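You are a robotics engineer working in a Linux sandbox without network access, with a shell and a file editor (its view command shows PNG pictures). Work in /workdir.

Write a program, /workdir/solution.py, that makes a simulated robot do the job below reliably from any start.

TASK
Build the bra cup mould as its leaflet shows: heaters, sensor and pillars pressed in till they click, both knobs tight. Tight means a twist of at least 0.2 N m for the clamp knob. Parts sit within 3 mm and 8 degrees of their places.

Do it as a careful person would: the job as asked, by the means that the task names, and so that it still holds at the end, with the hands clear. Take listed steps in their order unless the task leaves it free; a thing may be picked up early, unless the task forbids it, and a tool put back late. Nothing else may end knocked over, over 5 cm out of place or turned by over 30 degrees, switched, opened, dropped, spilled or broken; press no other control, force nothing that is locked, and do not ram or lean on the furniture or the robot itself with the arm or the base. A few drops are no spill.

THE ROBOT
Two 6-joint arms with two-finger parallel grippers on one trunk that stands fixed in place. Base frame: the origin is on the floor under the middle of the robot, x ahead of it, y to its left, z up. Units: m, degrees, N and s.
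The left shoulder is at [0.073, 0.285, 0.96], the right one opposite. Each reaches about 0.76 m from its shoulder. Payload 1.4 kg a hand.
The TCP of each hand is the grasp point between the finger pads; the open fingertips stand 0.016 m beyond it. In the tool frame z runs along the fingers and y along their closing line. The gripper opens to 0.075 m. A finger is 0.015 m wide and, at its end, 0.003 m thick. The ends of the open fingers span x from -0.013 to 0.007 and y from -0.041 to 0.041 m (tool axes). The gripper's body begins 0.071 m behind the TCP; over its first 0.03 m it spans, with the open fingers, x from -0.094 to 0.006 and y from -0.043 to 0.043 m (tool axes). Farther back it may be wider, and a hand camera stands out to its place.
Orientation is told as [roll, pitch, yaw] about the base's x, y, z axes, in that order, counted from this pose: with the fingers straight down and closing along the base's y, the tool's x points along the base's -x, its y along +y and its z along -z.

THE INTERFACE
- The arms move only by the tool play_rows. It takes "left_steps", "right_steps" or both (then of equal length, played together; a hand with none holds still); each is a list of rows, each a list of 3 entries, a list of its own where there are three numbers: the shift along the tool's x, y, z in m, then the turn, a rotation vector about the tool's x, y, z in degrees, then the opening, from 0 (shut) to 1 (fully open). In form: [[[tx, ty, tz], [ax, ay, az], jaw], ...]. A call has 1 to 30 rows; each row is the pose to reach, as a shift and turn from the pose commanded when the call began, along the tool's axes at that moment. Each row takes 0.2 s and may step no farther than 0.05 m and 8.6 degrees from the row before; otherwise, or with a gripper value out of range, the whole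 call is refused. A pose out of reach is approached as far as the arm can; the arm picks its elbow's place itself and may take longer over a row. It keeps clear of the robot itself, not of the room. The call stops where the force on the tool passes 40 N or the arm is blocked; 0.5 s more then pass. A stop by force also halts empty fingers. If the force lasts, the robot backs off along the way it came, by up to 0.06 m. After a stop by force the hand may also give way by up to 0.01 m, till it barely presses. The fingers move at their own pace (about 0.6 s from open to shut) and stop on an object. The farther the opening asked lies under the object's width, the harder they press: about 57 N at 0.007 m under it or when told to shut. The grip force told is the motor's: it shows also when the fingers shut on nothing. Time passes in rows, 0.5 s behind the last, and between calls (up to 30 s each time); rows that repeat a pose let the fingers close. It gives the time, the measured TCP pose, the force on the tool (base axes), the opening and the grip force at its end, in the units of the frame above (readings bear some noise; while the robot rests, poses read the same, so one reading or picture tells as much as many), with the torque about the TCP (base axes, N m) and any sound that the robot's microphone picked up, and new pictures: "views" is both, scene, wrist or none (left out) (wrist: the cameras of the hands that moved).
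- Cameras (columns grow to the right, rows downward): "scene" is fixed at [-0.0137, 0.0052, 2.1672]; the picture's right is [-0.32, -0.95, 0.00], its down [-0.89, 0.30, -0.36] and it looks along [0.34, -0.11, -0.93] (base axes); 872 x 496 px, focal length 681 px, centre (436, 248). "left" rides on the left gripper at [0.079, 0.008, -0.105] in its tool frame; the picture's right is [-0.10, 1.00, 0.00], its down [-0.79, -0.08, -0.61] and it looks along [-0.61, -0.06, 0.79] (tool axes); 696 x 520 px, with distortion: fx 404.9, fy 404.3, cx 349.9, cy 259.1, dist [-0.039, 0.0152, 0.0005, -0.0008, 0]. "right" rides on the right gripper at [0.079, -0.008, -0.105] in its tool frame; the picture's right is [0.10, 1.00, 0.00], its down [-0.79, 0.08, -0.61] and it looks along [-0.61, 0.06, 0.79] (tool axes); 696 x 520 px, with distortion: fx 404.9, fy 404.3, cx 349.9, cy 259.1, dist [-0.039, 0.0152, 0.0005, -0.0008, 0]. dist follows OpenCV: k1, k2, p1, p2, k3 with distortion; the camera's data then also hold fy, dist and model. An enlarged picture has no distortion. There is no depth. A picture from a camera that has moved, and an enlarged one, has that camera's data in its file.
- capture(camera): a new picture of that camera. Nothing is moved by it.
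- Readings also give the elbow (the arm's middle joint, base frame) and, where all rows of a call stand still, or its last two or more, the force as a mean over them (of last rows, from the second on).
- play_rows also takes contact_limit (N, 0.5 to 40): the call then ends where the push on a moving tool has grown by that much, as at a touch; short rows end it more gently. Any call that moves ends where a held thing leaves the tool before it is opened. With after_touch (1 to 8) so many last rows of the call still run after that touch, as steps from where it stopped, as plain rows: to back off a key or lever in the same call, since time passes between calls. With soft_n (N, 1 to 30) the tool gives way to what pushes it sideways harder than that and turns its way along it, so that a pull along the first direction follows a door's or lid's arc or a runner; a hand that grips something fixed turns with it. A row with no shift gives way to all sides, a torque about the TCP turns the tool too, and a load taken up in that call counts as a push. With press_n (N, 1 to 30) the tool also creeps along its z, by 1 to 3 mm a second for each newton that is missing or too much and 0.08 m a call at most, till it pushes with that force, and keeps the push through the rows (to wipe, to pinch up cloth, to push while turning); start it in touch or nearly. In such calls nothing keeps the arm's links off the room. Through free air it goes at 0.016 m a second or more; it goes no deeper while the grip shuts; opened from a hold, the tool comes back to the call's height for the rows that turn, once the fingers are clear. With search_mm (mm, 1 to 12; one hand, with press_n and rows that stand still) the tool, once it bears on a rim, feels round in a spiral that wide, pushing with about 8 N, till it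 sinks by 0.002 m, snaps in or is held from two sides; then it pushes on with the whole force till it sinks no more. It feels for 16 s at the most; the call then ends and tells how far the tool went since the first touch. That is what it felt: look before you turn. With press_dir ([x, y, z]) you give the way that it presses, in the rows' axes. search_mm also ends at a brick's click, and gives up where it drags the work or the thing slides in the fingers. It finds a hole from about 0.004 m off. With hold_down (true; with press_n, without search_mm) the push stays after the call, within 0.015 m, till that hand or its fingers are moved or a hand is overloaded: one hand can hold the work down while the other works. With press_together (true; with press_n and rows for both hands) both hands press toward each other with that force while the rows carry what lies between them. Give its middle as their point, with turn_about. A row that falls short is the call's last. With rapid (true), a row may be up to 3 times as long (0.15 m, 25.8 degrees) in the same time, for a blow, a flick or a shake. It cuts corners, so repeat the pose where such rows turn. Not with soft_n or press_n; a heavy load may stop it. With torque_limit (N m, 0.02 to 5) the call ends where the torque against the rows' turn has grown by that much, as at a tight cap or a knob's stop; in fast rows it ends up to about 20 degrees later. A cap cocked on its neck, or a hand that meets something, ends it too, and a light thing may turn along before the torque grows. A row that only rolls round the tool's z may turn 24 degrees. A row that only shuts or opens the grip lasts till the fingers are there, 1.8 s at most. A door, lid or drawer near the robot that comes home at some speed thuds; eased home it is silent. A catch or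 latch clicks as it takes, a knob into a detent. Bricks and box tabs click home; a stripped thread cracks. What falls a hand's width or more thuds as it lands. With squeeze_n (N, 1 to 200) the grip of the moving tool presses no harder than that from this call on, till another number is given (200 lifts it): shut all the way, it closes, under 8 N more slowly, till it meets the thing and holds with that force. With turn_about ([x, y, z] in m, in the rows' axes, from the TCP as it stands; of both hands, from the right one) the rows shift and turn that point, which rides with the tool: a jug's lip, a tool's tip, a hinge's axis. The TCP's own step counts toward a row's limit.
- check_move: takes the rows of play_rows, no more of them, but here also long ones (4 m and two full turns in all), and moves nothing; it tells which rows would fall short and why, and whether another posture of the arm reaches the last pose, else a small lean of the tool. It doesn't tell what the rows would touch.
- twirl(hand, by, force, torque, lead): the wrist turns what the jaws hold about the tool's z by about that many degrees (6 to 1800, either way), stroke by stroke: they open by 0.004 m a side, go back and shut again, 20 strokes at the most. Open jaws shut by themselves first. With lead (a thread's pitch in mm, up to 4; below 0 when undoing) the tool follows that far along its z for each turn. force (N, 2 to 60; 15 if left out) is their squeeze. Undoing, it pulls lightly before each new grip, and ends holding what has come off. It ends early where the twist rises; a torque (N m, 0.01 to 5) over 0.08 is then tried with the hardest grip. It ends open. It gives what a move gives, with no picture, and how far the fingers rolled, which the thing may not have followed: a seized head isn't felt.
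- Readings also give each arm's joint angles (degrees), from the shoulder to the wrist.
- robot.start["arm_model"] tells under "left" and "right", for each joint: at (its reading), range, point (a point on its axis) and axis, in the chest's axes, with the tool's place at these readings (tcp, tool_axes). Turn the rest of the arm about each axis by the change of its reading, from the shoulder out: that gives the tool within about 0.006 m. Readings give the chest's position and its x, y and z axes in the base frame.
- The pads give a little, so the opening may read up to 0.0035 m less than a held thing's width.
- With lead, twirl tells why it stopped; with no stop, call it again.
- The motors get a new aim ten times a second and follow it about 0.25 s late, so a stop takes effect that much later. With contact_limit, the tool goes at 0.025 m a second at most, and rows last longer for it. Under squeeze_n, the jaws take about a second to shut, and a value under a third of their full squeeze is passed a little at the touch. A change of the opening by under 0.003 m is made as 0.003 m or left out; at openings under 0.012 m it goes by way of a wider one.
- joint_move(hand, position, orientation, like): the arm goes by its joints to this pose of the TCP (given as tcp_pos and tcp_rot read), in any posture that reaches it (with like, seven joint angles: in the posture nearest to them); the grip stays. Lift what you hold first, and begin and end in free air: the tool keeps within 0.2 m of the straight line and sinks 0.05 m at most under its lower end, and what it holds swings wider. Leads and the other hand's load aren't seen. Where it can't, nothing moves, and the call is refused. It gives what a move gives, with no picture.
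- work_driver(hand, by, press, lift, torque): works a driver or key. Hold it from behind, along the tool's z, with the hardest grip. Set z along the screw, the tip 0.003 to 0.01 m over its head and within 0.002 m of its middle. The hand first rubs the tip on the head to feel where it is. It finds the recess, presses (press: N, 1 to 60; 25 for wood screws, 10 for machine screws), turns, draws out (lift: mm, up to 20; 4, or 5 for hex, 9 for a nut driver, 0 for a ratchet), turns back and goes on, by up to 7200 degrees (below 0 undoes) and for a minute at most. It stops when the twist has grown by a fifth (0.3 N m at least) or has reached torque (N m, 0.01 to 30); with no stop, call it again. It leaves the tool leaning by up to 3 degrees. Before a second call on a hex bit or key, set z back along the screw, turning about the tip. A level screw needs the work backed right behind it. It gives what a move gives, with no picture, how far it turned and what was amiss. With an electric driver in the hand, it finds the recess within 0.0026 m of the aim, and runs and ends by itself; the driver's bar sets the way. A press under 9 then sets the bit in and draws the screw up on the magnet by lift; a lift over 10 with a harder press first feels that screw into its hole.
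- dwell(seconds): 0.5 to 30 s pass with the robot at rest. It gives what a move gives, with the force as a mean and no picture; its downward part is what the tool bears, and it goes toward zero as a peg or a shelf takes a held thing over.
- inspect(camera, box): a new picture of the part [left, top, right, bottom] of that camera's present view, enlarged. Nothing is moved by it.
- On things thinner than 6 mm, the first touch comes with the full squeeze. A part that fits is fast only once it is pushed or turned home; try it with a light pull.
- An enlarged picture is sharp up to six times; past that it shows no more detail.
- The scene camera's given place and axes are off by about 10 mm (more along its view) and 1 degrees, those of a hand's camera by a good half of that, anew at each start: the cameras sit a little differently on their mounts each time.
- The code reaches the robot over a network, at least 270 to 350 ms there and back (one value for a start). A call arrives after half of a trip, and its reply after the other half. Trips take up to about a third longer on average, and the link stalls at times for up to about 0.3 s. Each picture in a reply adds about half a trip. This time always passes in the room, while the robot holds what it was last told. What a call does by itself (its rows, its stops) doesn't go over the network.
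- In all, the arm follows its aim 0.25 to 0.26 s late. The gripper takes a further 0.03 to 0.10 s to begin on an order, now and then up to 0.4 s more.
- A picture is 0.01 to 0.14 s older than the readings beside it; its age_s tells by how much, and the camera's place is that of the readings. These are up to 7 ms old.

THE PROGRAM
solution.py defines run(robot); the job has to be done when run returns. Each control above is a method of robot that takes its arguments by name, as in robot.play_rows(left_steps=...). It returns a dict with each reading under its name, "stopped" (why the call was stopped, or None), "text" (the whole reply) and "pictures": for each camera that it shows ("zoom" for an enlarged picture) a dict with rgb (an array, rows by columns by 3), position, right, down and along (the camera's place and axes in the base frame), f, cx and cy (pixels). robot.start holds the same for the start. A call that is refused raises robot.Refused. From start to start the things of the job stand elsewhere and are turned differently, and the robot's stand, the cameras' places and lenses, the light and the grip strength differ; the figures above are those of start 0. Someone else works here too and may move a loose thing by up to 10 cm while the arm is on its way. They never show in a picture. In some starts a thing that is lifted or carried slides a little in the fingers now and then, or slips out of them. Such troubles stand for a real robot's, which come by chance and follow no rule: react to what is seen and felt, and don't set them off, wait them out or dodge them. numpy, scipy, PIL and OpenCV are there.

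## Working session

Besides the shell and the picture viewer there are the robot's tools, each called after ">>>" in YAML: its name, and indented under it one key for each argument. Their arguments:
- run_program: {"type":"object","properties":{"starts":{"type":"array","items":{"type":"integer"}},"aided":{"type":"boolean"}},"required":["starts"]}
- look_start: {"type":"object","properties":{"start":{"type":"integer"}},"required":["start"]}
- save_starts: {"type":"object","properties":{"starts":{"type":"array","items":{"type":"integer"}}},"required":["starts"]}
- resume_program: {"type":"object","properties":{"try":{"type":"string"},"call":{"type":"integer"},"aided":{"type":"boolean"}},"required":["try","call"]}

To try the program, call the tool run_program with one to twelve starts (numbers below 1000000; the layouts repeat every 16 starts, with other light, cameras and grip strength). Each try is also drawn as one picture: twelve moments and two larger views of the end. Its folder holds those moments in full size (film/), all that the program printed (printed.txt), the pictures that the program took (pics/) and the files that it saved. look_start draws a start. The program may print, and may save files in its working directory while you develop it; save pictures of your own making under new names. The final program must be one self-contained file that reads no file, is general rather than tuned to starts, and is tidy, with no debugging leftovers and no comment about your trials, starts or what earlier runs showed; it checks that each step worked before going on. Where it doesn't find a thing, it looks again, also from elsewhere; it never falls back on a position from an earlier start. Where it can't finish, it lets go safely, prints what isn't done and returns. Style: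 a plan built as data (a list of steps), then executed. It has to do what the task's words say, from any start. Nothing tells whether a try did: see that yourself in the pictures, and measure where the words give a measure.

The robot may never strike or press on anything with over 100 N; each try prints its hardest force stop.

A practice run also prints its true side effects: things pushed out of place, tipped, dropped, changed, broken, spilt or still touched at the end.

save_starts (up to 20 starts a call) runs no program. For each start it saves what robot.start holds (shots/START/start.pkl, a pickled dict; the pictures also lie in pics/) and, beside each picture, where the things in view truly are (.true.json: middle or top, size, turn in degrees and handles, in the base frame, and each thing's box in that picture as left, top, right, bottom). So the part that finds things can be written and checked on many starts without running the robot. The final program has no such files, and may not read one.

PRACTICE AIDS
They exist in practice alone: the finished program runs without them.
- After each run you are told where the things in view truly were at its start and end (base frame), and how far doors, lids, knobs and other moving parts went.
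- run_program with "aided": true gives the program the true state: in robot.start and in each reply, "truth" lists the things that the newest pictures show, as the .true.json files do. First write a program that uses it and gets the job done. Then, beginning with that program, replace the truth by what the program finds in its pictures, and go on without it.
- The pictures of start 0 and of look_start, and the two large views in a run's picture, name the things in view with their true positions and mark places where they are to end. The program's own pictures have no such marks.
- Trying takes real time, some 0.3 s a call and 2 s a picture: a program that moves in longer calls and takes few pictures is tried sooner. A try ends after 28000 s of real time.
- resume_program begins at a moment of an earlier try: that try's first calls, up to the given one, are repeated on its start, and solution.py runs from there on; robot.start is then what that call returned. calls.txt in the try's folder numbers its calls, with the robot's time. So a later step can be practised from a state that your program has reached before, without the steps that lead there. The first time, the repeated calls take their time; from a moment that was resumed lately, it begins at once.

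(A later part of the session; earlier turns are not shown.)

>>> run_program:
  starts: [33,36,43,44,48,41,46,47,50,56,39,42]
  aided: true

```text
start 33: the program ran to its end; ended at 2336 s after 893 calls; force stops 0; side effects: none; picture: runs/051_start33/film.png
truly, at the start (base frame, m): die spring middle [0.42, -0.038, 0.763], turned -19.0 degrees; die spring middle [0.358, 0.065, 0.763], turned 41.0 degrees; die spring middle [0.65, -0.038, 0.763], turned 116.0 degrees; die spring middle [0.44, -0.189, 0.763], turned 126.0 degrees; cup die middle [0.443, 0.443, 0.78], turned -83.0 degrees; cup die middle [0.383, 0.288, 0.77], turned -37.0 degrees; clamp frame middle [0.605, 0.425, 0.766], turned 91.0 degrees; guide pillar middle [0.619, -0.176, 0.787], turned -97.0 degrees; guide pillar middle [0.614, -0.225, 0.787], turned -97.0 degrees; guide pillar middle [0.608, -0.275, 0.787], turned -97.0 degrees; guide pillar middle [0.602, -0.325, 0.787], turned -97.0 degrees; heater cartridge middle [0.598, -0.464, 0.748], turned 153.0 degrees; heater cartridge middle [0.409, 0.018, 0.748], turned -94.0 degrees; heater cartridge middle [0.437, -0.347, 0.748], turned 166.0 degrees; heater cartridge middle [0.482, -0.447, 0.748], turned 16.0 degrees; heat sensor middle [0.391, -0.146, 0.746], turned -62.0 degrees
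truly, at the end (base frame, m): die spring middle [0.476, 0.137, 0.785], turned -35.0 degrees; die spring middle [0.471, -0.108, 0.785], turned 145.0 degrees; die spring middle [0.595, -0.111, 0.785], turned 38.0 degrees; cup die middle [0.537, 0.077, 0.778], turned -115.0 degrees; cup die middle [0.534, -0.051, 0.778], turned 110.0 degrees; clamp frame middle [0.536, 0.014, 0.822], turned 89.0 degrees; guide pillar middle [0.472, -0.108, 0.788], turned -61.0 degrees; guide pillar middle [0.596, -0.11, 0.788], turned -91.0 degrees; guide pillar middle [0.477, 0.136, 0.788], turned -58.0 degrees; guide pillar middle [0.601, 0.134, 0.788], turned -48.0 degrees; heater cartridge middle [0.469, -0.05, 0.764], turned -103.0 degrees; heater cartridge middle [0.471, 0.078, 0.764], turned -56.0 degrees; clamp knob middle [0.474, 0.014, 0.821], turned 103.0 degrees; clamp knob middle [0.598, 0.012, 0.821], turned -71.0 degrees; die block middle [0.453, 0.371, 0.752], turned -83.0 degrees
fit heater 2 of 4: the heater is not where it was
fit heater 3 of 4: the heater can not be brought to its place as it is held
fit pillar 1 of 4: the pillar has slipped out (injected)
fit spring 4 of 4: no grasp takes the spring to its place
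fit spring 4 of 4: no grasp takes a spring to its place
fit spring 4 of 4: no grasp takes the spring to its place
fit spring 4 of 4: no grasp takes a spring to its place
fit knob 1 of 2: the fingers have lost the knob
END 893 cpu 314 MB 284

start 36: the program ran to its end; ended at 2285 s after 878 calls; force stops 0; side effects: none; picture: runs/051_start36/film.png
truly, at the start (base frame, m): die spring middle [0.439, 0.056, 0.763], turned -74.0 degrees; die spring middle [0.415, -0.511, 0.763], turned 80.0 degrees; die spring middle [0.395, -0.224, 0.763], turned 32.0 degrees; die spring middle [0.421, -0.344, 0.763], turned 166.0 degrees; cup die middle [0.491, 0.339, 0.78], turned -102.0 degrees; cup die middle [0.463, 0.202, 0.78], turned -102.0 degrees; clamp frame middle [0.65, 0.275, 0.766], turned -90.0 degrees; guide pillar middle [0.687, -0.231, 0.787], turned -101.0 degrees; guide pillar middle [0.678, -0.28, 0.787], turned -101.0 degrees; guide pillar middle [0.668, -0.329, 0.787], turned -101.0 degrees; guide pillar middle [0.658, -0.379, 0.787], turned -101.0 degrees; heater cartridge middle [0.422, -0.017, 0.748], turned 154.0 degrees; heater cartridge middle [0.505, -0.429, 0.748], turned -115.0 degrees; heater cartridge middle [0.471, -0.341, 0.748], turned -44.0 degrees; heater cartridge middle [0.462, -0.282, 0.748], turned 67.0 degrees; heat sensor middle [0.525, -0.52, 0.746], turned -85.0 degrees
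truly, at the end (base frame, m): die spring middle [0.653, 0.087, 0.785], turned -116.0 degrees; die spring middle [0.527, -0.158, 0.785], turned 145.0 degrees; die spring middle [0.528, 0.087, 0.785], turned 81.0 degrees; die spring middle [0.652, -0.158, 0.785], turned -82.0 degrees; cup die middle [0.59, -0.099, 0.778], turned -120.0 degrees; cup die middle [0.59, 0.029, 0.778], turned -153.0 degrees; clamp frame middle [0.591, -0.034, 0.822], turned -90.0 degrees; guide pillar middle [0.528, -0.157, 0.788], turned -119.0 degrees; guide pillar middle [0.528, 0.087, 0.788], turned -60.0 degrees; guide pillar middle [0.652, -0.157, 0.788], turned -90.0 degrees; guide pillar middle [0.652, 0.087, 0.788], turned -75.0 degrees; heater cartridge middle [0.524, 0.029, 0.764], turned 119.0 degrees; heater cartridge middle [0.524, -0.099, 0.764], turned 180.0 degrees; heat sensor middle [0.56, -0.035, 0.764], turned 89.0 degrees; clamp knob middle [0.528, -0.035, 0.821], turned 56.0 degrees; clamp knob middle [0.652, -0.035, 0.821], turned 36.0 degrees
fit spring 2 of 4: the spring has slipped out
fit spring 2 of 4: the right arm was stopped: stopped in row 5 (right hand): the held thing left the tool; the commanded pose is now the measured one
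END 878 cpu 253 MB 252

start 43: the program ran to its end; ended at 2156 s after 803 calls; force stops 0; side effects: none; picture: runs/051_start43/film.png
truly, at the start (base frame, m): die spring middle [0.359, -0.219, 0.763], turned -40.0 degrees; die spring middle [0.264, -0.188, 0.763], turned 155.0 degrees; die spring middle [0.354, -0.049, 0.763], turned 101.0 degrees; die spring middle [0.685, -0.268, 0.763], turned 27.0 degrees; cup die middle [0.33, 0.476, 0.769], turned -172.0 degrees; cup die middle [0.32, 0.063, 0.768], turned -117.0 degrees; clamp frame middle [0.526, 0.367, 0.766], turned -95.0 degrees; guide pillar middle [0.58, -0.185, 0.787], turned -90.0 degrees; guide pillar middle [0.58, -0.235, 0.787], turned -90.0 degrees; guide pillar middle [0.58, -0.285, 0.787], turned -90.0 degrees; guide pillar middle [0.58, -0.335, 0.787], turned -90.0 degrees; heater cartridge middle [0.443, -0.387, 0.748], turned 126.0 degrees; heater cartridge middle [0.421, -0.243, 0.748], turned 40.0 degrees; heater cartridge middle [0.51, -0.422, 0.748], turned -87.0 degrees; heater cartridge middle [0.653, -0.209, 0.748], turned 176.0 degrees; heat sensor middle [0.305, -0.272, 0.746], turned 9.0 degrees
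truly, at the end (base frame, m): die spring middle [0.552, -0.108, 0.785], turned 140.0 degrees; die spring middle [0.427, 0.138, 0.785], turned -168.0 degrees; die spring middle [0.551, 0.137, 0.785], turned -162.0 degrees; die spring middle [0.427, -0.108, 0.785], turned 100.0 degrees; cup die middle [0.49, 0.079, 0.778], turned 95.0 degrees; cup die middle [0.49, -0.049, 0.778], turned -128.0 degrees; clamp frame middle [0.491, 0.015, 0.822], turned -90.0 degrees; guide pillar middle [0.428, -0.107, 0.788], turned -60.0 degrees; guide pillar middle [0.552, -0.107, 0.788], turned 153.0 degrees; guide pillar middle [0.428, 0.137, 0.788], turned -59.0 degrees; guide pillar middle [0.552, 0.137, 0.788], turned -92.0 degrees; heater cartridge middle [0.424, 0.079, 0.764], turned 40.0 degrees; heater cartridge middle [0.424, -0.049, 0.764], turned -124.0 degrees; clamp knob middle [0.552, 0.015, 0.821], turned -42.0 degrees; clamp knob middle [0.428, 0.015, 0.821], turned 170.0 degrees; die block middle [0.363, 0.321, 0.752], turned -93.0 degrees
END 803 cpu 251 MB 290

start 44: the program ran to its end; ended at 2775 s after 931 calls; force stops 0; side effects: none; picture: runs/051_start44/film.png
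truly, at the start (base frame, m): die spring middle [0.303, -0.01, 0.763], turned 175.0 degrees; die spring middle [0.425, -0.278, 0.763], turned 94.0 degrees; die spring middle [0.435, -0.367, 0.763], turned -43.0 degrees; die spring middle [0.409, -0.497, 0.763], turned -153.0 degrees; cup die middle [0.338, 0.331, 0.78], turned -84.0 degrees; cup die middle [0.354, 0.192, 0.78], turned -84.0 degrees; clamp frame middle [0.582, 0.326, 0.765], turned -168.0 degrees; guide pillar middle [0.588, -0.276, 0.787], turned -91.0 degrees; guide pillar middle [0.587, -0.326, 0.787], turned -91.0 degrees; guide pillar middle [0.586, -0.376, 0.787], turned -91.0 degrees; guide pillar middle [0.585, -0.426, 0.787], turned -91.0 degrees; heater cartridge middle [0.374, -0.56, 0.748], turned 110.0 degrees; heater cartridge middle [0.329, -0.468, 0.748], turned 58.0 degrees; heater cartridge middle [0.731, -0.404, 0.748], turned 117.0 degrees; heater cartridge middle [0.378, -0.335, 0.748], turned 63.0 degrees; heat sensor middle [0.567, -0.535, 0.746], turned 103.0 degrees
truly, at the end (base frame, m): die spring middle [0.553, 0.036, 0.785], turned -144.0 degrees; die spring middle [0.551, -0.207, 0.785], turned 79.0 degrees; die spring middle [0.427, -0.207, 0.785], turned 10.0 degrees; die spring middle [0.427, 0.037, 0.785], turned -64.0 degrees; cup die middle [0.49, -0.021, 0.778], turned -82.0 degrees; cup die middle [0.49, -0.149, 0.778], turned -70.0 degrees; clamp frame middle [0.491, -0.084, 0.822], turned 90.0 degrees; guide pillar middle [0.428, -0.207, 0.788], turned -90.0 degrees; guide pillar middle [0.428, 0.037, 0.788], turned -60.0 degrees; guide pillar middle [0.552, -0.207, 0.788], turned -75.0 degrees; guide pillar middle [0.552, 0.037, 0.788], turned -71.0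 degrees; heater cartridge middle [0.424, -0.149, 0.764], turned 49.0 degrees; heater cartridge middle [0.424, -0.021, 0.764], turned 45.0 degrees; clamp knob middle [0.552, -0.085, 0.821], turned 162.0 degrees; clamp knob middle [0.428, -0.085, 0.821], turned 137.0 degrees; die block middle [0.347, 0.26, 0.752], turned -84.0 degrees
fetch the parts that lie out of the way: the heater has slipped out (injected)
fit heater 4 of 4: the heater does not find its seat
fit sensor 1 of 1: the left arm finds no free way
fit sensor 1 of 1: the left arm finds no free way
fit sensor 1 of 1: the left arm finds no free way
fit sensor 1 of 1: the left arm finds no free way
fit sensor 1 of 1: the left arm finds no free way
fit sensor 1 of 1: the left arm finds no free way
fit sensor 1 of 1: the left arm finds no free way
fit sensor 1 of 1: the left arm finds no free way
fit sensor 1 of 1: the left arm finds no free way
fit sensor 1 of 1: the left arm finds no free way
fit pillar 1 of 4: the pillar has slipped out (injected)
END 931 cpu 762 MB 390

start 48: the program ran to its end; ended at 1292 s after 405 calls; force stops 0; side effects: cm heater1 is still touched; picture: runs/051_start48/film.png
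truly, at the start (base frame, m): die spring middle [0.323, -0.084, 0.763], turned 53.0 degrees; die spring middle [0.608, -0.129, 0.763], turned -62.0 degrees; die spring middle [0.396, -0.47, 0.763], turned -11.0 degrees; die spring middle [0.476, -0.676, 0.763], turned 38.0 degrees; cup die middle [0.377, 0.274, 0.769], turned -96.0 degrees; cup die middle [0.336, 0.057, 0.77], turned -179.0 degrees; clamp frame middle [0.55, 0.125, 0.766], turned -90.0 degrees; guide pillar middle [0.573, -0.387, 0.787], turned -100.0 degrees; guide pillar middle [0.565, -0.436, 0.787], turned -100.0 degrees; guide pillar middle [0.557, -0.486, 0.787], turned -100.0 degrees; guide pillar middle [0.548, -0.535, 0.787], turned -100.0 degrees; heater cartridge middle [0.3, -0.511, 0.748], turned -29.0 degrees; heater cartridge middle [0.377, -0.376, 0.748], turned 174.0 degrees; heater cartridge middle [0.748, -0.465, 0.748], turned -130.0 degrees; heater cartridge middle [0.678, -0.613, 0.748], turned 131.0 degrees; heat sensor middle [0.703, -0.492, 0.746], turned 175.0 degrees
truly, at the end (base frame, m): die spring middle [0.323, -0.084, 0.763], turned 53.0 degrees; die spring middle [0.608, -0.129, 0.763], turned -62.0 degrees; die spring middle [0.396, -0.47, 0.763], turned -11.0 degrees; die spring middle [0.476, -0.676, 0.763], turned 38.0 degrees; cup die middle [0.377, 0.274, 0.769], turned -96.0 degrees; cup die middle [0.336, 0.057, 0.77], turned -179.0 degrees; clamp frame middle [0.55, 0.125, 0.766], turned -90.0 degrees; guide pillar middle [0.53, -0.384, 0.787], turned -91.0 degrees; guide pillar middle [0.528, -0.435, 0.787], turned -99.0 degrees; guide pillar middle [0.528, -0.484, 0.787], turned -91.0 degrees; guide pillar middle [0.429, -0.763, 0.746], turned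 -92.0 degrees; heater cartridge middle [0.3, -0.511, 0.748], turned -29.0 degrees; heater cartridge middle [0.319, -0.299, 0.772], turned 0.0 degrees; heater cartridge middle [0.556, -0.121, 0.764], turned 9.0 degrees; heater cartridge middle [0.707, -0.672, 0.748], turned -71.0 degrees; heat sensor middle [0.703, -0.492, 0.746], turned 175.0 degrees
fetch the parts that lie out of the way: the fingers missed the heater
fetch the parts that lie out of the way: no grasp takes a heater to its place
fetch the parts that lie out of the way: no grasp takes a heater to its place
fetch the parts that lie out of the way: no grasp takes a heater to its place
fetch the parts that lie out of the way: no grasp takes a heater to its place
fetch the parts that lie out of the way: no grasp takes a heater to its place
fetch the parts that lie out of the way: no grasp takes a heater to its place
fetch the parts that lie out of the way: no grasp takes a heater to its place
fit heater 1 of 4: the right arm was stopped: stopped in row 6 (right hand): the held thing left the tool; the commanded pose is now the measured one
fit heater 2 of 4: the heater is not where it was
fit heater 2 of 4: the left arm finds no free way
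fit heater 2 of 4: the left arm finds no free way
fit heater 2 of 4: the left arm finds no free way
fit heater 2 of 4: the left arm finds no free way
fit heater 2 of 4: the left arm finds no free way
TOO MANY

start 41: the program ran to its end; ended at 1810 s after 742 calls; force stops 0; side effects: none; picture: runs/051_start41/film.png
truly, at the start (base frame, m): die spring middle [0.448, -0.502, 0.763], turned 6.0 degrees; die spring middle [0.424, -0.321, 0.763], turned 25.0 degrees; die spring middle [0.752, -0.446, 0.763], turned 146.0 degrees; die spring middle [0.415, -0.66, 0.763], turned 41.0 degrees; cup die middle [0.405, 0.244, 0.77], turned -40.0 degrees; cup die middle [0.469, 0.091, 0.78], turned -94.0 degrees; clamp frame middle [0.637, 0.13, 0.766], turned -95.0 degrees; guide pillar middle [0.67, -0.374, 0.787], turned -89.0 degrees; guide pillar middle [0.671, -0.424, 0.787], turned -89.0 degrees; guide pillar middle [0.672, -0.474, 0.787], turned -89.0 degrees; guide pillar middle [0.673, -0.524, 0.787], turned -89.0 degrees; heater cartridge middle [0.449, -0.46, 0.748], turned 72.0 degrees; heater cartridge middle [0.527, -0.561, 0.748], turned -63.0 degrees; heater cartridge middle [0.434, -0.599, 0.748], turned -152.0 degrees; heater cartridge middle [0.721, -0.385, 0.748], turned 158.0 degrees; heat sensor middle [0.515, -0.478, 0.746], turned -20.0 degrees
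truly, at the end (base frame, m): die spring middle [0.527, -0.063, 0.785], turned 66.0 degrees; die spring middle [0.653, -0.062, 0.785], turned 126.0 degrees; die spring middle [0.741, -0.51, 0.75], turned -41.0 degrees; die spring middle [0.653, -0.307, 0.785], turned 77.0 degrees; cup die middle [0.59, -0.249, 0.778], turned -108.0 degrees; cup die middle [0.59, -0.121, 0.778], turned -107.0 degrees; clamp frame middle [0.637, 0.13, 0.766], turned -95.0 degrees; guide pillar middle [0.652, -0.307, 0.788], turned -72.0 degrees; guide pillar middle [0.652, -0.063, 0.788], turned -91.0 degrees; guide pillar middle [0.528, -0.063, 0.788], turned -89.0 degrees; guide pillar middle [0.528, -0.307, 0.788], turned -45.0 degrees; heater cartridge middle [0.524, -0.121, 0.764], turned 7.0 degrees; heater cartridge middle [0.656, -0.121, 0.764], turned -150.0 degrees; heater cartridge middle [0.656, -0.249, 0.764], turned 135.0 degrees; heater cartridge middle [0.524, -0.249, 0.764], turned -129.0 degrees; heat sensor middle [0.56, -0.185, 0.764], turned 157.0 degrees
fetch the parts that lie out of the way: the right arm was stopped: stopped in row 6 (right hand): the held thing left the tool; the commanded pose is now the measured one
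fit pillar 1 of 4: the pillar has slipped out
fit pillar 3 of 4: the pillar does not come free
fit spring 4 of 4: the right arm was stopped: stopped in row 9 (right hand): the held thing left the tool; the commanded pose is now the measured one
fit spring 4 of 4: no grasp takes a spring to its place
fit spring 4 of 4: no grasp takes a spring to its place
fit spring 4 of 4: no grasp takes a spring to its place
fit spring 4 of 4: no grasp takes a spring to its place
fit spring 4 of 4: no grasp takes a spring to its place
fit spring 4 of 4: no grasp takes a spring to its place
fit spring 4 of 4: no grasp takes a spring to its place
fit spring 4 of 4: the rack can not be shifted out of the way
fit spring 4 of 4: no grasp takes a spring to its place
fit spring 4 of 4: the rack can not be shifted out of the way
fit spring 4 of 4: no grasp takes a spring to its place
TOO MANY

start 46: the program ran to its end; ended at 2619 s after 1064 calls; force stops 1, the hardest at 40 N; side effects: none; picture: runs/051_start46/film.png
truly, at the start (base frame, m): die spring middle [0.432, -0.051, 0.763], turned 165.0 degrees; die spring middle [0.761, -0.318, 0.763], turned 148.0 degrees; die spring middle [0.412, -0.474, 0.763], turned -124.0 degrees; die spring middle [0.417, -0.285, 0.763], turned 143.0 degrees; cup die middle [0.489, 0.411, 0.77], turned -179.0 degrees; cup die middle [0.395, 0.148, 0.771], turned 39.0 degrees; clamp frame middle [0.65, 0.275, 0.766], turned -90.0 degrees; guide pillar middle [0.68, -0.235, 0.787], turned -90.0 degrees; guide pillar middle [0.68, -0.285, 0.787], turned -90.0 degrees; guide pillar middle [0.68, -0.335, 0.787], turned -90.0 degrees; guide pillar middle [0.68, -0.385, 0.787], turned -90.0 degrees; heater cartridge middle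 [0.402, -0.139, 0.748], turned 69.0 degrees; heater cartridge middle [0.479, -0.313, 0.748], turned 98.0 degrees; heater cartridge middle [0.512, -0.556, 0.748], turned 178.0 degrees; heater cartridge middle [0.46, -0.194, 0.748], turned 175.0 degrees; heat sensor middle [0.532, -0.323, 0.746], turned -164.0 degrees
truly, at the end (base frame, m): die spring middle [0.648, 0.089, 0.785], turned 135.0 degrees; die spring middle [0.526, -0.157, 0.785], turned 85.0 degrees; die spring middle [0.652, -0.155, 0.785], turned 11.0 degrees; die spring middle [0.524, 0.087, 0.785], turned 119.0 degrees; cup die middle [0.588, -0.098, 0.778], turned 93.0 degrees; cup die middle [0.586, 0.031, 0.778], turned -123.0 degrees; clamp frame middle [0.587, -0.034, 0.822], turned -89.0 degrees; guide pillar middle [0.523, 0.087, 0.788], turned -56.0 degrees; guide pillar middle [0.647, 0.089, 0.788], turned -88.0 degrees; guide pillar middle [0.651, -0.155, 0.788], turned -81.0 degrees; guide pillar middle [0.527, -0.157, 0.788], turned -105.0 degrees; heater cartridge middle [0.654, -0.097, 0.765], turned 141.0 degrees; heater cartridge middle [0.522, -0.099, 0.764], turned -179.0 degrees; heater cartridge middle [0.52, 0.029, 0.764], turned -21.0 degrees; heat sensor middle [0.557, -0.034, 0.764], turned 178.0 degrees; clamp knob middle [0.525, -0.035, 0.821], turned 142.0 degrees
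fit pillar 3 of 4: the pillar has slipped out
fit frame 1 of 1: the left arm was stopped: stopped in row 1 (left hand): the arm was blocked; the commanded pose is now the measured one
fit frame 1 of 1: the left arm was stopped: stopped in row 1 (left hand): the arm was blocked; the commanded pose is now the measured one
END 1064 cpu 290 MB 270

start 47: the program ran to its end; ended at 2471 s after 898 calls; force stops 0; side effects: none; picture: runs/051_start47/film.png
truly, at the start (base frame, m): die spring middle [0.671, -0.299, 0.763], turned -81.0 degrees; die spring middle [0.288, 0.031, 0.763], turned 11.0 degrees; die spring middle [0.253, -0.095, 0.763], turned 34.0 degrees; die spring middle [0.607, -0.3, 0.763], turned 176.0 degrees; cup die middle [0.247, 0.439, 0.77], turned -141.0 degrees; cup die middle [0.237, 0.125, 0.769], turned -80.0 degrees; clamp frame middle [0.519, 0.364, 0.766], turned -1.0 degrees; guide pillar middle [0.53, -0.185, 0.787], turned -90.0 degrees; guide pillar middle [0.53, -0.235, 0.787], turned -90.0 degrees; guide pillar middle [0.53, -0.285, 0.787], turned -90.0 degrees; guide pillar middle [0.53, -0.335, 0.787], turned -90.0 degrees; heater cartridge middle [0.557, -0.068, 0.748], turned -153.0 degrees; heater cartridge middle [0.365, -0.474, 0.748], turned 31.0 degrees; heater cartridge middle [0.368, -0.319, 0.748], turned -109.0 degrees; heater cartridge middle [0.615, -0.446, 0.748], turned 166.0 degrees; heat sensor middle [0.508, -0.144, 0.746], turned -133.0 degrees
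truly, at the end (base frame, m): die spring middle [0.378, -0.107, 0.785], turned 1.0 degrees; die spring middle [0.378, 0.138, 0.785], turned 76.0 degrees; die spring middle [0.501, -0.107, 0.785], turned 169.0 degrees; cup die middle [0.44, -0.049, 0.778], turned 90.0 degrees; cup die middle [0.44, 0.078, 0.778], turned -35.0 degrees; clamp frame middle [0.441, 0.014, 0.822], turned -90.0 degrees; guide pillar middle [0.502, 0.137, 0.788], turned 13.0 degrees; guide pillar middle [0.378, -0.107, 0.788], turned -60.0 degrees; guide pillar middle [0.502, -0.107, 0.788], turned -75.0 degrees; guide pillar middle [0.378, 0.137, 0.788], turned -47.0 degrees; heater cartridge middle [0.374, -0.049, 0.764], turned -94.0 degrees; heater cartridge middle [0.374, 0.079, 0.764], turned 54.0 degrees; clamp knob middle [0.378, 0.015, 0.821], turned -112.0 degrees; clamp knob middle [0.502, 0.015, 0.821], turned -38.0 degrees; die block middle [0.272, 0.279, 0.752], turned -89.0 degrees; parts block middle [0.494, -0.29, 0.751], turned -90.0 degrees
fit heater 1 of 4: the heater is not where it was
fit knob 1 of 2: the knob does not find its seat
END 898 cpu 302 MB 373

start 50: the program ran to its end; ended at 2336 s after 911 calls; force stops 1, the hardest at 40 N; side effects: none; picture: runs/051_start50/film.png
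truly, at the start (base frame, m): die spring middle [0.556, -0.452, 0.763], turned 170.0 degrees; die spring middle [0.416, -0.186, 0.763], turned 143.0 degrees; die spring middle [0.435, -0.392, 0.763], turned -4.0 degrees; die spring middle [0.496, -0.411, 0.763], turned 24.0 degrees; cup die middle [0.434, 0.317, 0.77], turned 150.0 degrees; cup die middle [0.413, -0.014, 0.768], turned 91.0 degrees; clamp frame middle [0.732, 0.228, 0.766], turned 2.0 degrees; guide pillar middle [0.702, -0.353, 0.787], turned -91.0 degrees; guide pillar middle [0.701, -0.403, 0.787], turned -91.0 degrees; guide pillar middle [0.701, -0.453, 0.787], turned -91.0 degrees; guide pillar middle [0.7, -0.503, 0.787], turned -91.0 degrees; heater cartridge middle [0.412, -0.136, 0.748], turned 101.0 degrees; heater cartridge middle [0.469, -0.227, 0.748], turned 70.0 degrees; heater cartridge middle [0.492, -0.348, 0.748], turned -63.0 degrees; heater cartridge middle [0.468, -0.611, 0.748], turned 152.0 degrees; heat sensor middle [0.468, -0.501, 0.746], turned -51.0 degrees
truly, at the end (base frame, m): die spring middle [0.521, -0.263, 0.785], turned -160.0 degrees; die spring middle [0.637, -0.014, 0.785], turned 164.0 degrees; die spring middle [0.512, -0.02, 0.785], turned 66.0 degrees; cup die middle [0.581, -0.203, 0.778], turned 72.0 degrees; cup die middle [0.577, -0.075, 0.778], turned 94.0 degrees; clamp frame middle [0.579, -0.138, 0.822], turned -88.0 degrees; guide pillar middle [0.637, -0.015, 0.788], turned -73.0 degrees; guide pillar middle [0.646, -0.258, 0.788], turned -46.0 degrees; guide pillar middle [0.513, -0.019, 0.788], turned -12.0 degrees; guide pillar middle [0.522, -0.263, 0.788], turned -45.0 degrees; heater cartridge middle [0.516, -0.205, 0.764], turned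 169.0 degrees; heater cartridge middle [0.511, -0.077, 0.764], turned 103.0 degrees; heat sensor middle [0.549, -0.14, 0.764], turned 98.0 degrees; clamp knob middle [0.641, -0.136, 0.821], turned 7.0 degrees; clamp knob middle [0.517, -0.141, 0.821], turned -21.0 degrees
fit heater 3 of 4: the heater is not home
fit pillar 2 of 4: the right arm was stopped: stopped in row 1 (right hand): the held thing left the tool; the commanded pose is now the measured one
END 911 cpu 277 MB 281

start 56: the program ran to its end; ended at 1726 s after 538 calls; force stops 0; side effects: none; picture: runs/051_start56/film.png
truly, at the start (base frame, m): die spring middle [0.658, -0.437, 0.763], turned -73.0 degrees; die spring middle [0.329, 0.086, 0.763], turned 64.0 degrees; die spring middle [0.345, -0.052, 0.763], turned -165.0 degrees; die spring middle [0.378, -0.414, 0.763], turned 5.0 degrees; cup die middle [0.295, 0.561, 0.77], turned -159.0 degrees; cup die middle [0.334, 0.222, 0.77], turned 6.0 degrees; clamp frame middle [0.533, 0.364, 0.766], turned -90.0 degrees; guide pillar middle [0.58, -0.135, 0.787], turned -90.0 degrees; guide pillar middle [0.58, -0.185, 0.787], turned -90.0 degrees; guide pillar middle [0.58, -0.235, 0.787], turned -90.0 degrees; guide pillar middle [0.58, -0.285, 0.787], turned -90.0 degrees; heater cartridge middle [0.697, -0.195, 0.748], turned -139.0 degrees; heater cartridge middle [0.62, -0.139, 0.748], turned -8.0 degrees; heater cartridge middle [0.365, -0.352, 0.748], turned 175.0 degrees; heater cartridge middle [0.43, -0.124, 0.748], turned -159.0 degrees; heat sensor middle [0.417, -0.182, 0.746], turned -110.0 degrees
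truly, at the end (base frame, m): die spring middle [0.658, -0.437, 0.763], turned -73.0 degrees; die spring middle [0.329, 0.086, 0.763], turned 64.0 degrees; die spring middle [0.345, -0.052, 0.763], turned -165.0 degrees; die spring middle [0.378, -0.414, 0.763], turned 5.0 degrees; cup die middle [0.295, 0.561, 0.77], turned -159.0 degrees; cup die middle [0.334, 0.222, 0.77], turned 6.0 degrees; clamp frame middle [0.533, 0.364, 0.766], turned -90.0 degrees; guide pillar middle [0.575, -0.179, 0.787], turned -94.0 degrees; guide pillar middle [0.571, -0.195, 0.768], turned -68.0 degrees; guide pillar middle [0.567, -0.279, 0.787], turned -85.0 degrees; guide pillar middle [0.566, -0.33, 0.787], turned -99.0 degrees; heater cartridge middle [0.424, 0.001, 0.764], turned -129.0 degrees; heater cartridge middle [0.424, 0.129, 0.764], turned -66.0 degrees; heater cartridge middle [0.556, 0.129, 0.764], turned 10.0 degrees; heater cartridge middle [0.556, 0.001, 0.764], turned 172.0 degrees; heat sensor middle [0.366, -0.198, 0.747], turned 60.0 degrees
fetch the parts that lie out of the way: the pillar has slipped out (injected)
fetch the parts that lie out of the way: the rack can not be shifted out of the way
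fetch the parts that lie out of the way: the rack can not be shifted out of the way
fetch the parts that lie out of the way: the rack can not be shifted out of the way
fetch the parts that lie out of the way: the pillar is not where it was
fetch the parts that lie out of the way: the rack can not be shifted out of the way
fetch the parts that lie out of the way: the rack can not be shifted out of the way
fetch the parts that lie out of the way: the rack can not be shifted out of the way
fit sensor 1 of 1: the sensor does not find its seat
fit sensor 1 of 1: the sensor is not where it was
fit sensor 1 of 1: the left arm finds no free way
fit sensor 1 of 1: the right arm finds no free way
fit sensor 1 of 1: the left arm finds no free way
fit sensor 1 of 1: the left arm finds no free way
fit sensor 1 of 1: the right arm finds no free way
TOO MANY

start 39: the program ran to its end; ended at 2008 s after 630 calls; force stops 0; side effects: none; picture: runs/051_start39/film.png
truly, at the start (base frame, m): die spring middle [0.313, 0.048, 0.763], turned 141.0 degrees; die spring middle [0.405, -0.295, 0.763], turned 14.0 degrees; die spring middle [0.284, -0.163, 0.763], turned -179.0 degrees; die spring middle [0.645, -0.401, 0.763], turned -31.0 degrees; cup die middle [0.3, 0.312, 0.78], turned -91.0 degrees; cup die middle [0.298, 0.172, 0.78], turned -91.0 degrees; clamp frame middle [0.508, 0.321, 0.766], turned -3.0 degrees; guide pillar middle [0.53, -0.285, 0.787], turned -90.0 degrees; guide pillar middle [0.53, -0.335, 0.787], turned -90.0 degrees; guide pillar middle [0.53, -0.385, 0.787], turned -90.0 degrees; guide pillar middle [0.53, -0.435, 0.787], turned -90.0 degrees; heater cartridge middle [0.239, -0.182, 0.748], turned -175.0 degrees; heater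 cartridge middle [0.315, -0.239, 0.748], turned -28.0 degrees; heater cartridge middle [0.551, -0.144, 0.748], turned -16.0 degrees; heater cartridge middle [0.32, -0.394, 0.748], turned 114.0 degrees; heat sensor middle [0.599, -0.486, 0.746], turned -145.0 degrees
truly, at the end (base frame, m): die spring middle [0.405, -0.295, 0.763], turned 14.0 degrees; die spring middle [0.284, -0.163, 0.763], turned -179.0 degrees; die spring middle [0.645, -0.401, 0.763], turned -31.0 degrees; cup die middle [0.3, 0.312, 0.78], turned -91.0 degrees; cup die middle [0.298, 0.172, 0.78], turned -91.0 degrees; clamp frame middle [0.508, 0.321, 0.766], turned -3.0 degrees; guide pillar middle [0.559, -0.316, 0.746], turned -180.0 degrees; guide pillar middle [0.502, 0.037, 0.788], turned 14.0 degrees; guide pillar middle [0.502, -0.207, 0.788], turned -60.0 degrees; heater cartridge middle [0.506, -0.021, 0.764], turned -12.0 degrees; heater cartridge middle [0.506, -0.149, 0.764], turned 130.0 degrees; heater cartridge middle [0.374, -0.149, 0.764], turned 144.0 degrees; heater cartridge middle [0.374, -0.021, 0.764], turned 76.0 degrees; heat sensor middle [0.41, -0.085, 0.764], turned -137.0 degrees; clamp knob middle [0.358, -0.504, 0.747], turned -22.0 degrees; parts block middle [0.493, -0.384, 0.751], turned -90.0 degrees
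fit heater 2 of 4: the heater is not where it was
fit pillar 1 of 4: the pillar has slipped out (injected)
fit pillar 4 of 4: the rack can not be shifted out of the way
fit pillar 4 of 4: the rack can not be shifted out of the way
fit pillar 4 of 4: the rack can not be shifted out of the way
fit pillar 4 of 4: the rack can not be shifted out of the way
fit pillar 4 of 4: the rack can not be shifted out of the way
fit pillar 4 of 4: the rack can not be shifted out of the way
fit pillar 4 of 4: the rack can not be shifted out of the way
fit pillar 4 of 4: the rack can not be shifted out of the way
fit pillar 4 of 4: the rack can not be shifted out of the way
fit pillar 4 of 4: the rack can not be shifted out of the way
fit pillar 4 of 4: the rack can not be shifted out of the way
fit pillar 4 of 4: the rack can not be shifted out of the way
fit pillar 4 of 4: the rack can not be shifted out of the way
TOO MANY

start 42: the program ran to its end; ended at 1761 s after 799 calls; force stops 1, the hardest at 40 N; side effects: none; picture: runs/051_start42/film.png
truly, at the start (base frame, m): die spring middle [0.641, -0.46, 0.763], turned 113.0 degrees; die spring middle [0.272, -0.397, 0.763], turned 110.0 degrees; die spring middle [0.279, -0.195, 0.763], turned 133.0 degrees; die spring middle [0.316, -0.355, 0.763], turned 108.0 degrees; cup die middle [0.323, 0.36, 0.77], turned 60.0 degrees; cup die middle [0.266, -0.027, 0.768], turned -106.0 degrees; clamp frame middle [0.486, 0.26, 0.766], turned -86.0 degrees; guide pillar middle [0.499, -0.272, 0.787], turned -83.0 degrees; guide pillar middle [0.505, -0.322, 0.787], turned -83.0 degrees; guide pillar middle [0.511, -0.372, 0.787], turned -83.0 degrees; guide pillar middle [0.516, -0.421, 0.787],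 turned -83.0 degrees; heater cartridge middle [0.404, -0.386, 0.748], turned -175.0 degrees; heater cartridge middle [0.364, -0.285, 0.748], turned -48.0 degrees; heater cartridge middle [0.249, -0.13, 0.748], turned -156.0 degrees; heater cartridge middle [0.606, -0.381, 0.748], turned 12.0 degrees; heat sensor middle [0.584, -0.552, 0.746], turned 101.0 degrees
truly, at the end (base frame, m): die spring middle [0.641, -0.46, 0.763], turned 113.0 degrees; die spring middle [0.272, -0.397, 0.763], turned 110.0 degrees; die spring middle [0.279, -0.195, 0.763], turned 133.0 degrees; die spring middle [0.316, -0.355, 0.763], turned 108.0 degrees; cup die middle [0.323, 0.36, 0.77], turned 60.0 degrees; cup die middle [0.266, -0.027, 0.768], turned -106.0 degrees; clamp frame middle [0.486, 0.26, 0.766], turned -86.0 degrees; guide pillar middle [0.502, 0.037, 0.787], turned -131.0 degrees; guide pillar middle [0.503, -0.322, 0.787], turned -83.0 degrees; guide pillar middle [0.509, -0.372, 0.787], turned -83.0 degrees; guide pillar middle [0.515, -0.422, 0.787], turned -83.0 degrees; heater cartridge middle [0.506, -0.149, 0.764], turned -146.0 degrees; heater cartridge middle [0.506, -0.021, 0.764], turned 61.0 degrees; heater cartridge middle [0.374, -0.021, 0.764], turned -18.0 degrees; heater cartridge middle [0.374, -0.149, 0.764], turned 164.0 degrees; heat sensor middle [0.41, -0.085, 0.764], turned -130.0 degrees
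fit heater 4 of 4: the heater is not where it was
fit sensor 1 of 1: the sensor has slipped out (injected)
fit pillar 1 of 4: the pillar has slipped out (injected)
fit pillar 1 of 4: the pillar is not home
fit pillar 1 of 4: the pillar is not home
fit pillar 1 of 4: the pillar is not home
fit pillar 1 of 4: the pillar is not home
fit pillar 1 of 4: the pillar is not home
fit pillar 1 of 4: the pillar is not home
fit pillar 1 of 4: the pillar is not home
fit pillar 1 of 4: the pillar is not home
fit pillar 1 of 4: the pillar is not home
fit pillar 1 of 4: the pillar has slipped out
fit pillar 1 of 4: the pillar is not home
fit pillar 1 of 4: the pillar is not home
TOO MANY
```

```bash
cd /workdir
cat dev/src/50_motion.py; grep -h '^TROUBLE' runs/051_start{44,48,56}/log.txt | cut -c1-200
```

```text
# ------------------------------------------------------------------ moving clear of things

# A finger in slices along the tool's z: from, to, back edge, front edge and thickness, in mm.
FINGER_SLICES = np.array([(16, 11, -4, 7, 3.5), (11, 4, -8, 7, 5), (4, -6, -13, 8, 8), (-6, -18, -20, 9, 11),
                          (-18, -30, -29, 10, 15), (-30, -42, -42, 12, 19), (-42, -51, -64, 13, 22),
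                          (-51, -66, -93, 15, 26)])


def hand_solids(opening):
    """Fingers and gripper body in the tool frame."""
    solids = box((-0.094, 0.018), (-0.05, 0.05), (-0.1, -0.066))
    for high, low, back, front, thick in FINGER_SLICES * MM:
        for sense in (-1, 1):
            solids += box((back, front), sorted([sense * opening / 2, sense * (opening / 2 + thick)]), (low, high))
    return solids


def camera_solids(arm):
    return box((-0.01, 0.01), (-0.01, 0.01), (-0.024, 0)).at(arm.given_mount)


def arm_solids(arm, q, hand):
    """Boxes round an arm's links and its camera, with those of its hand."""
    shoulder, elbow, pitch, yaw, tcp = (arm.base @ T for T in link_frames(q))
    thick = (-0.036, 0.036)
    return (box(thick, thick, (0, UPPER_ARM + 0.03)).at(shoulder) + box((-0.06, 0.036), thick, (-0.03, FOREARM + 0.03)).at(elbow)
            + box(thick, thick, (-0.03, WRIST + 0.03)).at(pitch) + box((-0.03, 0.03), (-0.03, 0.03), (-0.03, 0.07)).at(yaw)
            + (hand + camera_solids(arm) + box((-0.02, 0.08), (-0.012, 0.012), (-0.13, -0.112))).at(tcp))


def berth(arm, q):
    """The room round an arm that the other one keeps out of."""
    solids = arm_solids(arm, q, box((-0.094, 0.018), (-0.055, 0.055), (-0.1, 0.01)))
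    return Solids(solids.poses, solids.halves + 0.05, solids.rounds)


def skin(solids, spacing=9 * MM):
    """Points that cover the surface of some solids."""
    points = []
    for T, half, is_round in zip(solids.poses, solids.halves, solids.rounds):
        local = np.stack(grid(*[np.linspace(-1, 1, int(2 * h / spacing) + 2) for h in half]), 1)
        local = local[np.abs(local).max(1) > 0.999]
        if is_round:
            local[:, :2] = unit(local[:, :2]) * np.abs(local[:, :2]).max(1, keepdims=True)
        points.append(apply(T, local * half))
    return np.concatenate(points)


@lru_cache(maxsize=64)
def hand_balls(arm, opening):
    """Balls (x, y, z, radius) in the tool frame that cover the hand and its camera with a margin."""
    points = np.unique(np.round(skin(hand_solids(opening), 14 * MM) / (2 * MM)), axis=0, return_index=True)[1]
    points = skin(hand_solids(opening), 14 * MM)[points]
    camera = camera_solids(arm)
    rod = np.linspace(camera.poses[0, :3, 3], [-0.02, 0, -0.122], 9)[1:]
    motor = np.linspace([-HAND_OFFSET, 0, -0.11], [-HAND_OFFSET, 0, -HAND_LENGTH], 4)
    return np.vstack([np.c_[group, np.broadcast_to(radius, len(group))] for group, radius in (
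        (points, np.clip(-0.03 * points[:, 2], 0, 3 * MM)), (skin(camera, 0.02), 2.5 * MM), (rod, 0.012), (motor, 0.036))])


def laden_balls(arm, opening):
    """The hand's balls with those of the thing that it holds."""
    if not arm.held:
        return hand_balls(arm, opening)
    load = skin(arm.held.kind.shape.solids.at(inverse(arm.grasp.pose)), max(9 * MM, arm.held.kind.size / 6))
    return np.r_[hand_balls(arm, opening), np.c_[load, np.zeros(len(load))]]


def lowest(arm, q, balls):
    """The height of the lowest of the tool's balls, for each q."""
    tcp = arm.base @ forward(q)
    return np.min(tcp[..., 2, :3] @ balls[:, :3].T - balls[:, 3], -1) + tcp[..., 2, 3]


def clearance(arm, q, solids, balls):
    """The least gap between the arm with these balls on its tool and the solids, for each q."""
    _, elbow, pitch, yaw, tcp = (arm.base @ T for T in link_frames(q))
    links = np.stack([yaw[:, :3, 3]] + [pitch[:, :3, 3] * (1 - k) + elbow[:, :3, 3] * k for k in (0, 0.2, 0.4, 0.6)], 1)
    points = np.concatenate([apply(tcp, balls[:, :3]), links], 1)
    radii = np.r_[balls[:, 3], np.full(links.shape[1], 0.04)]
    gaps = np.empty(points.shape[:2])
    for group, far in ((radii < 0.01, 0.035), (radii >= 0.01, 0.07)):
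        gaps[:, group] = solids.distance(points[:, group], far) - radii[group]
    return gaps.min(1)


def joint_path(corners, stride=0.03):
    """Joint angles through some corners, in even steps that ease off at both ends."""
    weights = np.array([0.55, 0.55, 0.4, 0.3, 0.3, 0.25])
    lengths = np.r_[0, np.cumsum(np.linalg.norm(np.diff(corners, axis=0) * weights, axis=1) + 1e-9)]
    count = int(lengths[-1] / stride) + 2
    even = np.arange(1, count + 1) / count
    along = lengths[-1] * (even - np.sin(2 * np.pi * even) / (2 * np.pi) * min(1.0, 6 / count))
    return np.stack([np.interp(along, lengths, column) for column in np.transpose(corners)], 1)


def route(arm, start, goal, solids, balls, chance):
    """A joint path that keeps clear, by lifting at the shoulder, folding the arm or swerving on the way."""
    def detours(q):
        lifted = [q - [0, angle * DEG, 0, 0, 0, 0] for angle in (0, 5, 11, 20)]
        return lifted + [q + share * (arm.rest - q) * [0, 1, 1, 1, 1, 0] for share in (0.5, 1.0)]

    ends, ups, downs = np.array([start, goal]), detours(start), detours(goal)
    pairs = sorted(itertools.product(range(6), repeat=2), key=sum)
    ways = [[ups[a], downs[b]] for a, b in pairs] + [[ups[a], arm.rest, downs[b]] for a, b in pairs[:10]]
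    ways += [[ups[a], (ups[k] + downs[k]) / 2 + chance.normal(size=6) * (8 + 3 * k) * DEG, downs[b] + chance.normal(size=6) * 2 * b * DEG]
             for a, b, k in chance.integers([6, 6, 5], size=(1000, 3)) // np.repeat([[2, 2, 1], [1, 1, 1]], [200, 800], 0)]
    end_gaps, end_heights = clearance(arm, ends, solids, balls) - 2 * MM, lowest(arm, ends, balls) - 3 * MM
    best, best_merit = None, -np.inf
    for count, way in enumerate(ways):
        handicap = count * 0.1 * MM
        if best_merit >= -handicap or count > 100 and best is not None:
            break
        corners = np.array([start, *way, goal])
        path = joint_path(corners, 0.014)
        away = np.linalg.norm(forward(path)[:, None, :3, 3] - forward(ends)[:, :3, 3], axis=2)
        spare = (lowest(arm, path, balls) - np.minimum((end_heights + 0.5 * np.maximum(away - 0.02, 0)).min(1), TABLE + 0.07)).min()
        if spare > max(best_merit + handicap, -0.01) and arm.room(corners).min() >= min(0.0, arm.room(ends).min()):
            gaps = clearance(arm, path, solids, balls)
            least, ample = ((gaps - np.minimum((end_gaps + slope * away).min(1), 0.02)).min() for slope in (0.2, 0.45))
            if least > -0.01 and min(spare, ample, 0.0) - handicap > best_merit:
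                best, best_merit = joint_path(corners), min(spare, ample, 0.0) - handicap
    return best


def viewpoints(arm, targets, distances, slants, solids, chance):
    """Joint angles, drawn by chance, from which the camera sees a target a little above the fingertips."""
    count = 6000
    heading, spin = chance.uniform(-np.pi, np.pi, (2, count))
    cameras = (shift(*chance.choice(targets, count).T) @ tool_axes(heading, chance.uniform(*slants, count) * DEG, spin)
               @ shift(z=-chance.uniform(*distances, count)) @ rot("x", -14 * DEG))
    q = arm.solve(cameras @ inverse(arm.mount))
    q = q[arm.room(q) > 6 * DEG][:150]
    balls = hand_balls(arm, FULL_OPENING)
    return q[(clearance(arm, q, solids, balls) > 0.025) & (lowest(arm, q, balls) > TABLE + 0.05)]


def watching_posture(arm, point):
    """A folded posture in which the camera sees a point well above the fingers."""
    def misfit(q):
        x, y, z = apply(inverse(arm.base @ forward(q) @ arm.mount), point[None])[0]
        return np.r_[np.arctan2([x, y], z) / (2 * DEG) + [0, 8], (q - FOLDED) / ([10, 5, 5, 4, 15, 30] * np.array(DEG))]

    return least_squares(misfit, FOLDED, bounds=arm.limits + arm.errors[6:12] + [[4 * DEG], [-4 * DEG]]).x
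TROUBLE 142 fetch the parts that lie out of the way : the heater has slipped out (injected) @ fetch_strays>move_aside>move>carry>put>bring>travel>dropping
TROUBLE 352 fit heater 4 of 4 : the heater does not find its seat @ fit_part>move>carry>put>insert
TROUBLE 387 fit sensor 1 of 1 : the left arm finds no free way @ fit_part>move>carry>approach>view>travel>fold>dropping>steer
TROUBLE 389 fit sensor 1 of 1 : the left arm finds no free way @ fit_part>move>carry>approach>view>travel>fold>dropping>steer
TROUBLE 391 fit sensor 1 of 1 : the left arm finds no free way @ fit_part>move>carry>approach>view>travel>fold>dropping>steer
TROUBLE 393 fit sensor 1 of 1 : the left arm finds no free way @ fit_part>move>carry>approach>view>travel>fold>dropping>steer
TROUBLE 395 fit sensor 1 of 1 : the left arm finds no free way @ fit_part>move>carry>approach>view>travel>fold>dropping>steer
TROUBLE 397 fit sensor 1 of 1 : the left arm finds no free way @ fit_part>move>carry>approach>view>travel>fold>dropping>steer
TROUBLE 399 fit sensor 1 of 1 : the left arm finds no free way @ fit_part>move>carry>approach>view>travel>fold>dropping>steer
TROUBLE 401 fit sensor 1 of 1 : the left arm finds no free way @ fit_part>move>carry>approach>view>travel>fold>dropping>steer
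TROUBLE 403 fit sensor 1 of 1 : the left arm finds no free way @ fit_part>move>carry>approach>view>travel>fold>dropping>steer
TROUBLE 405 fit sensor 1 of 1 : the left arm finds no free way @ fit_part>move>carry>approach>view>travel>fold>dropping>steer
TROUBLE 468 fit pillar 1 of 4 : the pillar has slipped out (injected) @ fit_part>move>carry>put>bring>travel>dropping
TROUBLE 166 fetch the parts that lie out of the way : the fingers missed the heater @ fetch_strays>move_aside>move>carry>seize
TROUBLE 205 fetch the parts that lie out of the way : no grasp takes a heater to its place @ fetch_strays>move_aside>move>make_room
TROUBLE 213 fetch the parts that lie out of the way : no grasp takes a heater to its place @ fetch_strays>move_aside>move>make_room
TROUBLE 223 fetch the parts that lie out of the way : no grasp takes a heater to its place @ fetch_strays>move_aside>move>make_room
TROUBLE 229 fetch the parts that lie out of the way : no grasp takes a heater to its place @ fetch_strays>move_aside>move>make_room
TROUBLE 235 fetch the parts that lie out of the way : no grasp takes a heater to its place @ fetch_strays>move_aside>move>make_room
TROUBLE 245 fetch the parts that lie out of the way : no grasp takes a heater to its place @ fetch_strays>move_aside>move>make_room
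TROUBLE 251 fetch the parts that lie out of the way : no grasp takes a heater to its place @ fetch_strays>move_aside>move>make_room
TROUBLE 268 fit heater 1 of 4 : the right arm was stopped: stopped in row 6 (right hand): the held thing left the tool; the commanded pose is now the measured one @ fit_part>move>carry>put>bring>trave
TROUBLE 316 fit heater 2 of 4 : the heater is not where it was @ fit_part>move>carry>approach
TROUBLE 332 fit heater 2 of 4 : the left arm finds no free way @ fit_part>move>carry>put>bring>travel>dropping>steer
TROUBLE 352 fit heater 2 of 4 : the left arm finds no free way @ fit_part>move>carry>put>bring>travel>dropping>steer
TROUBLE 369 fit heater 2 of 4 : the left arm finds no free way @ fit_part>move>carry>put>bring>travel>dropping>steer
TROUBLE 386 fit heater 2 of 4 : the left arm finds no free way @ fit_part>move>carry>put>bring>travel>dropping>steer
TROUBLE 405 fit heater 2 of 4 : the left arm finds no free way @ fit_part>move>carry>put>bring>travel>dropping>steer
TROUBLE 125 fetch the parts that lie out of the way : the pillar has slipped out (injected) @ fetch_strays>move_aside>move>make_room>move_aside>move>carry>put>bring>travel>dropping
TROUBLE 160 fetch the parts that lie out of the way : the rack can not be shifted out of the way @ fetch_strays>move_aside>move>make_room>shift_rack
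TROUBLE 162 fetch the parts that lie out of the way : the rack can not be shifted out of the way @ fetch_strays>move_aside>move>make_room>shift_rack
TROUBLE 164 fetch the parts that lie out of the way : the rack can not be shifted out of the way @ fetch_strays>move_aside>move>make_room>shift_rack
TROUBLE 182 fetch the parts that lie out of the way : the pillar is not where it was @ fetch_strays>move_aside>move>carry>approach
TROUBLE 242 fetch the parts that lie out of the way : the rack can not be shifted out of the way @ fetch_strays>move_aside>move>make_room>shift_rack
TROUBLE 244 fetch the parts that lie out of the way : the rack can not be shifted out of the way @ fetch_strays>move_aside>move>make_room>shift_rack
TROUBLE 246 fetch the parts that lie out of the way : the rack can not be shifted out of the way @ fetch_strays>move_aside>move>make_room>shift_rack
TROUBLE 473 fit sensor 1 of 1 : the sensor does not find its seat @ fit_part>move>carry>put>insert
TROUBLE 489 fit sensor 1 of 1 : the sensor is not where it was @ fit_part>move>carry>approach
TROUBLE 503 fit sensor 1 of 1 : the left arm finds no free way @ fit_part>move>carry>approach>travel>dropping>steer
TROUBLE 511 fit sensor 1 of 1 : the right arm finds no free way @ fit_part>move>carry>approach>travel>dropping>steer
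TROUBLE 522 fit sensor 1 of 1 : the left arm finds no free way @ fit_part>move>carry>approach>travel>dropping>steer
TROUBLE 530 fit sensor 1 of 1 : the left arm finds no free way @ fit_part>move>carry>approach>travel>dropping>steer
TROUBLE 538 fit sensor 1 of 1 : the right arm finds no free way @ fit_part>move>carry>approach>travel>dropping>steer
```

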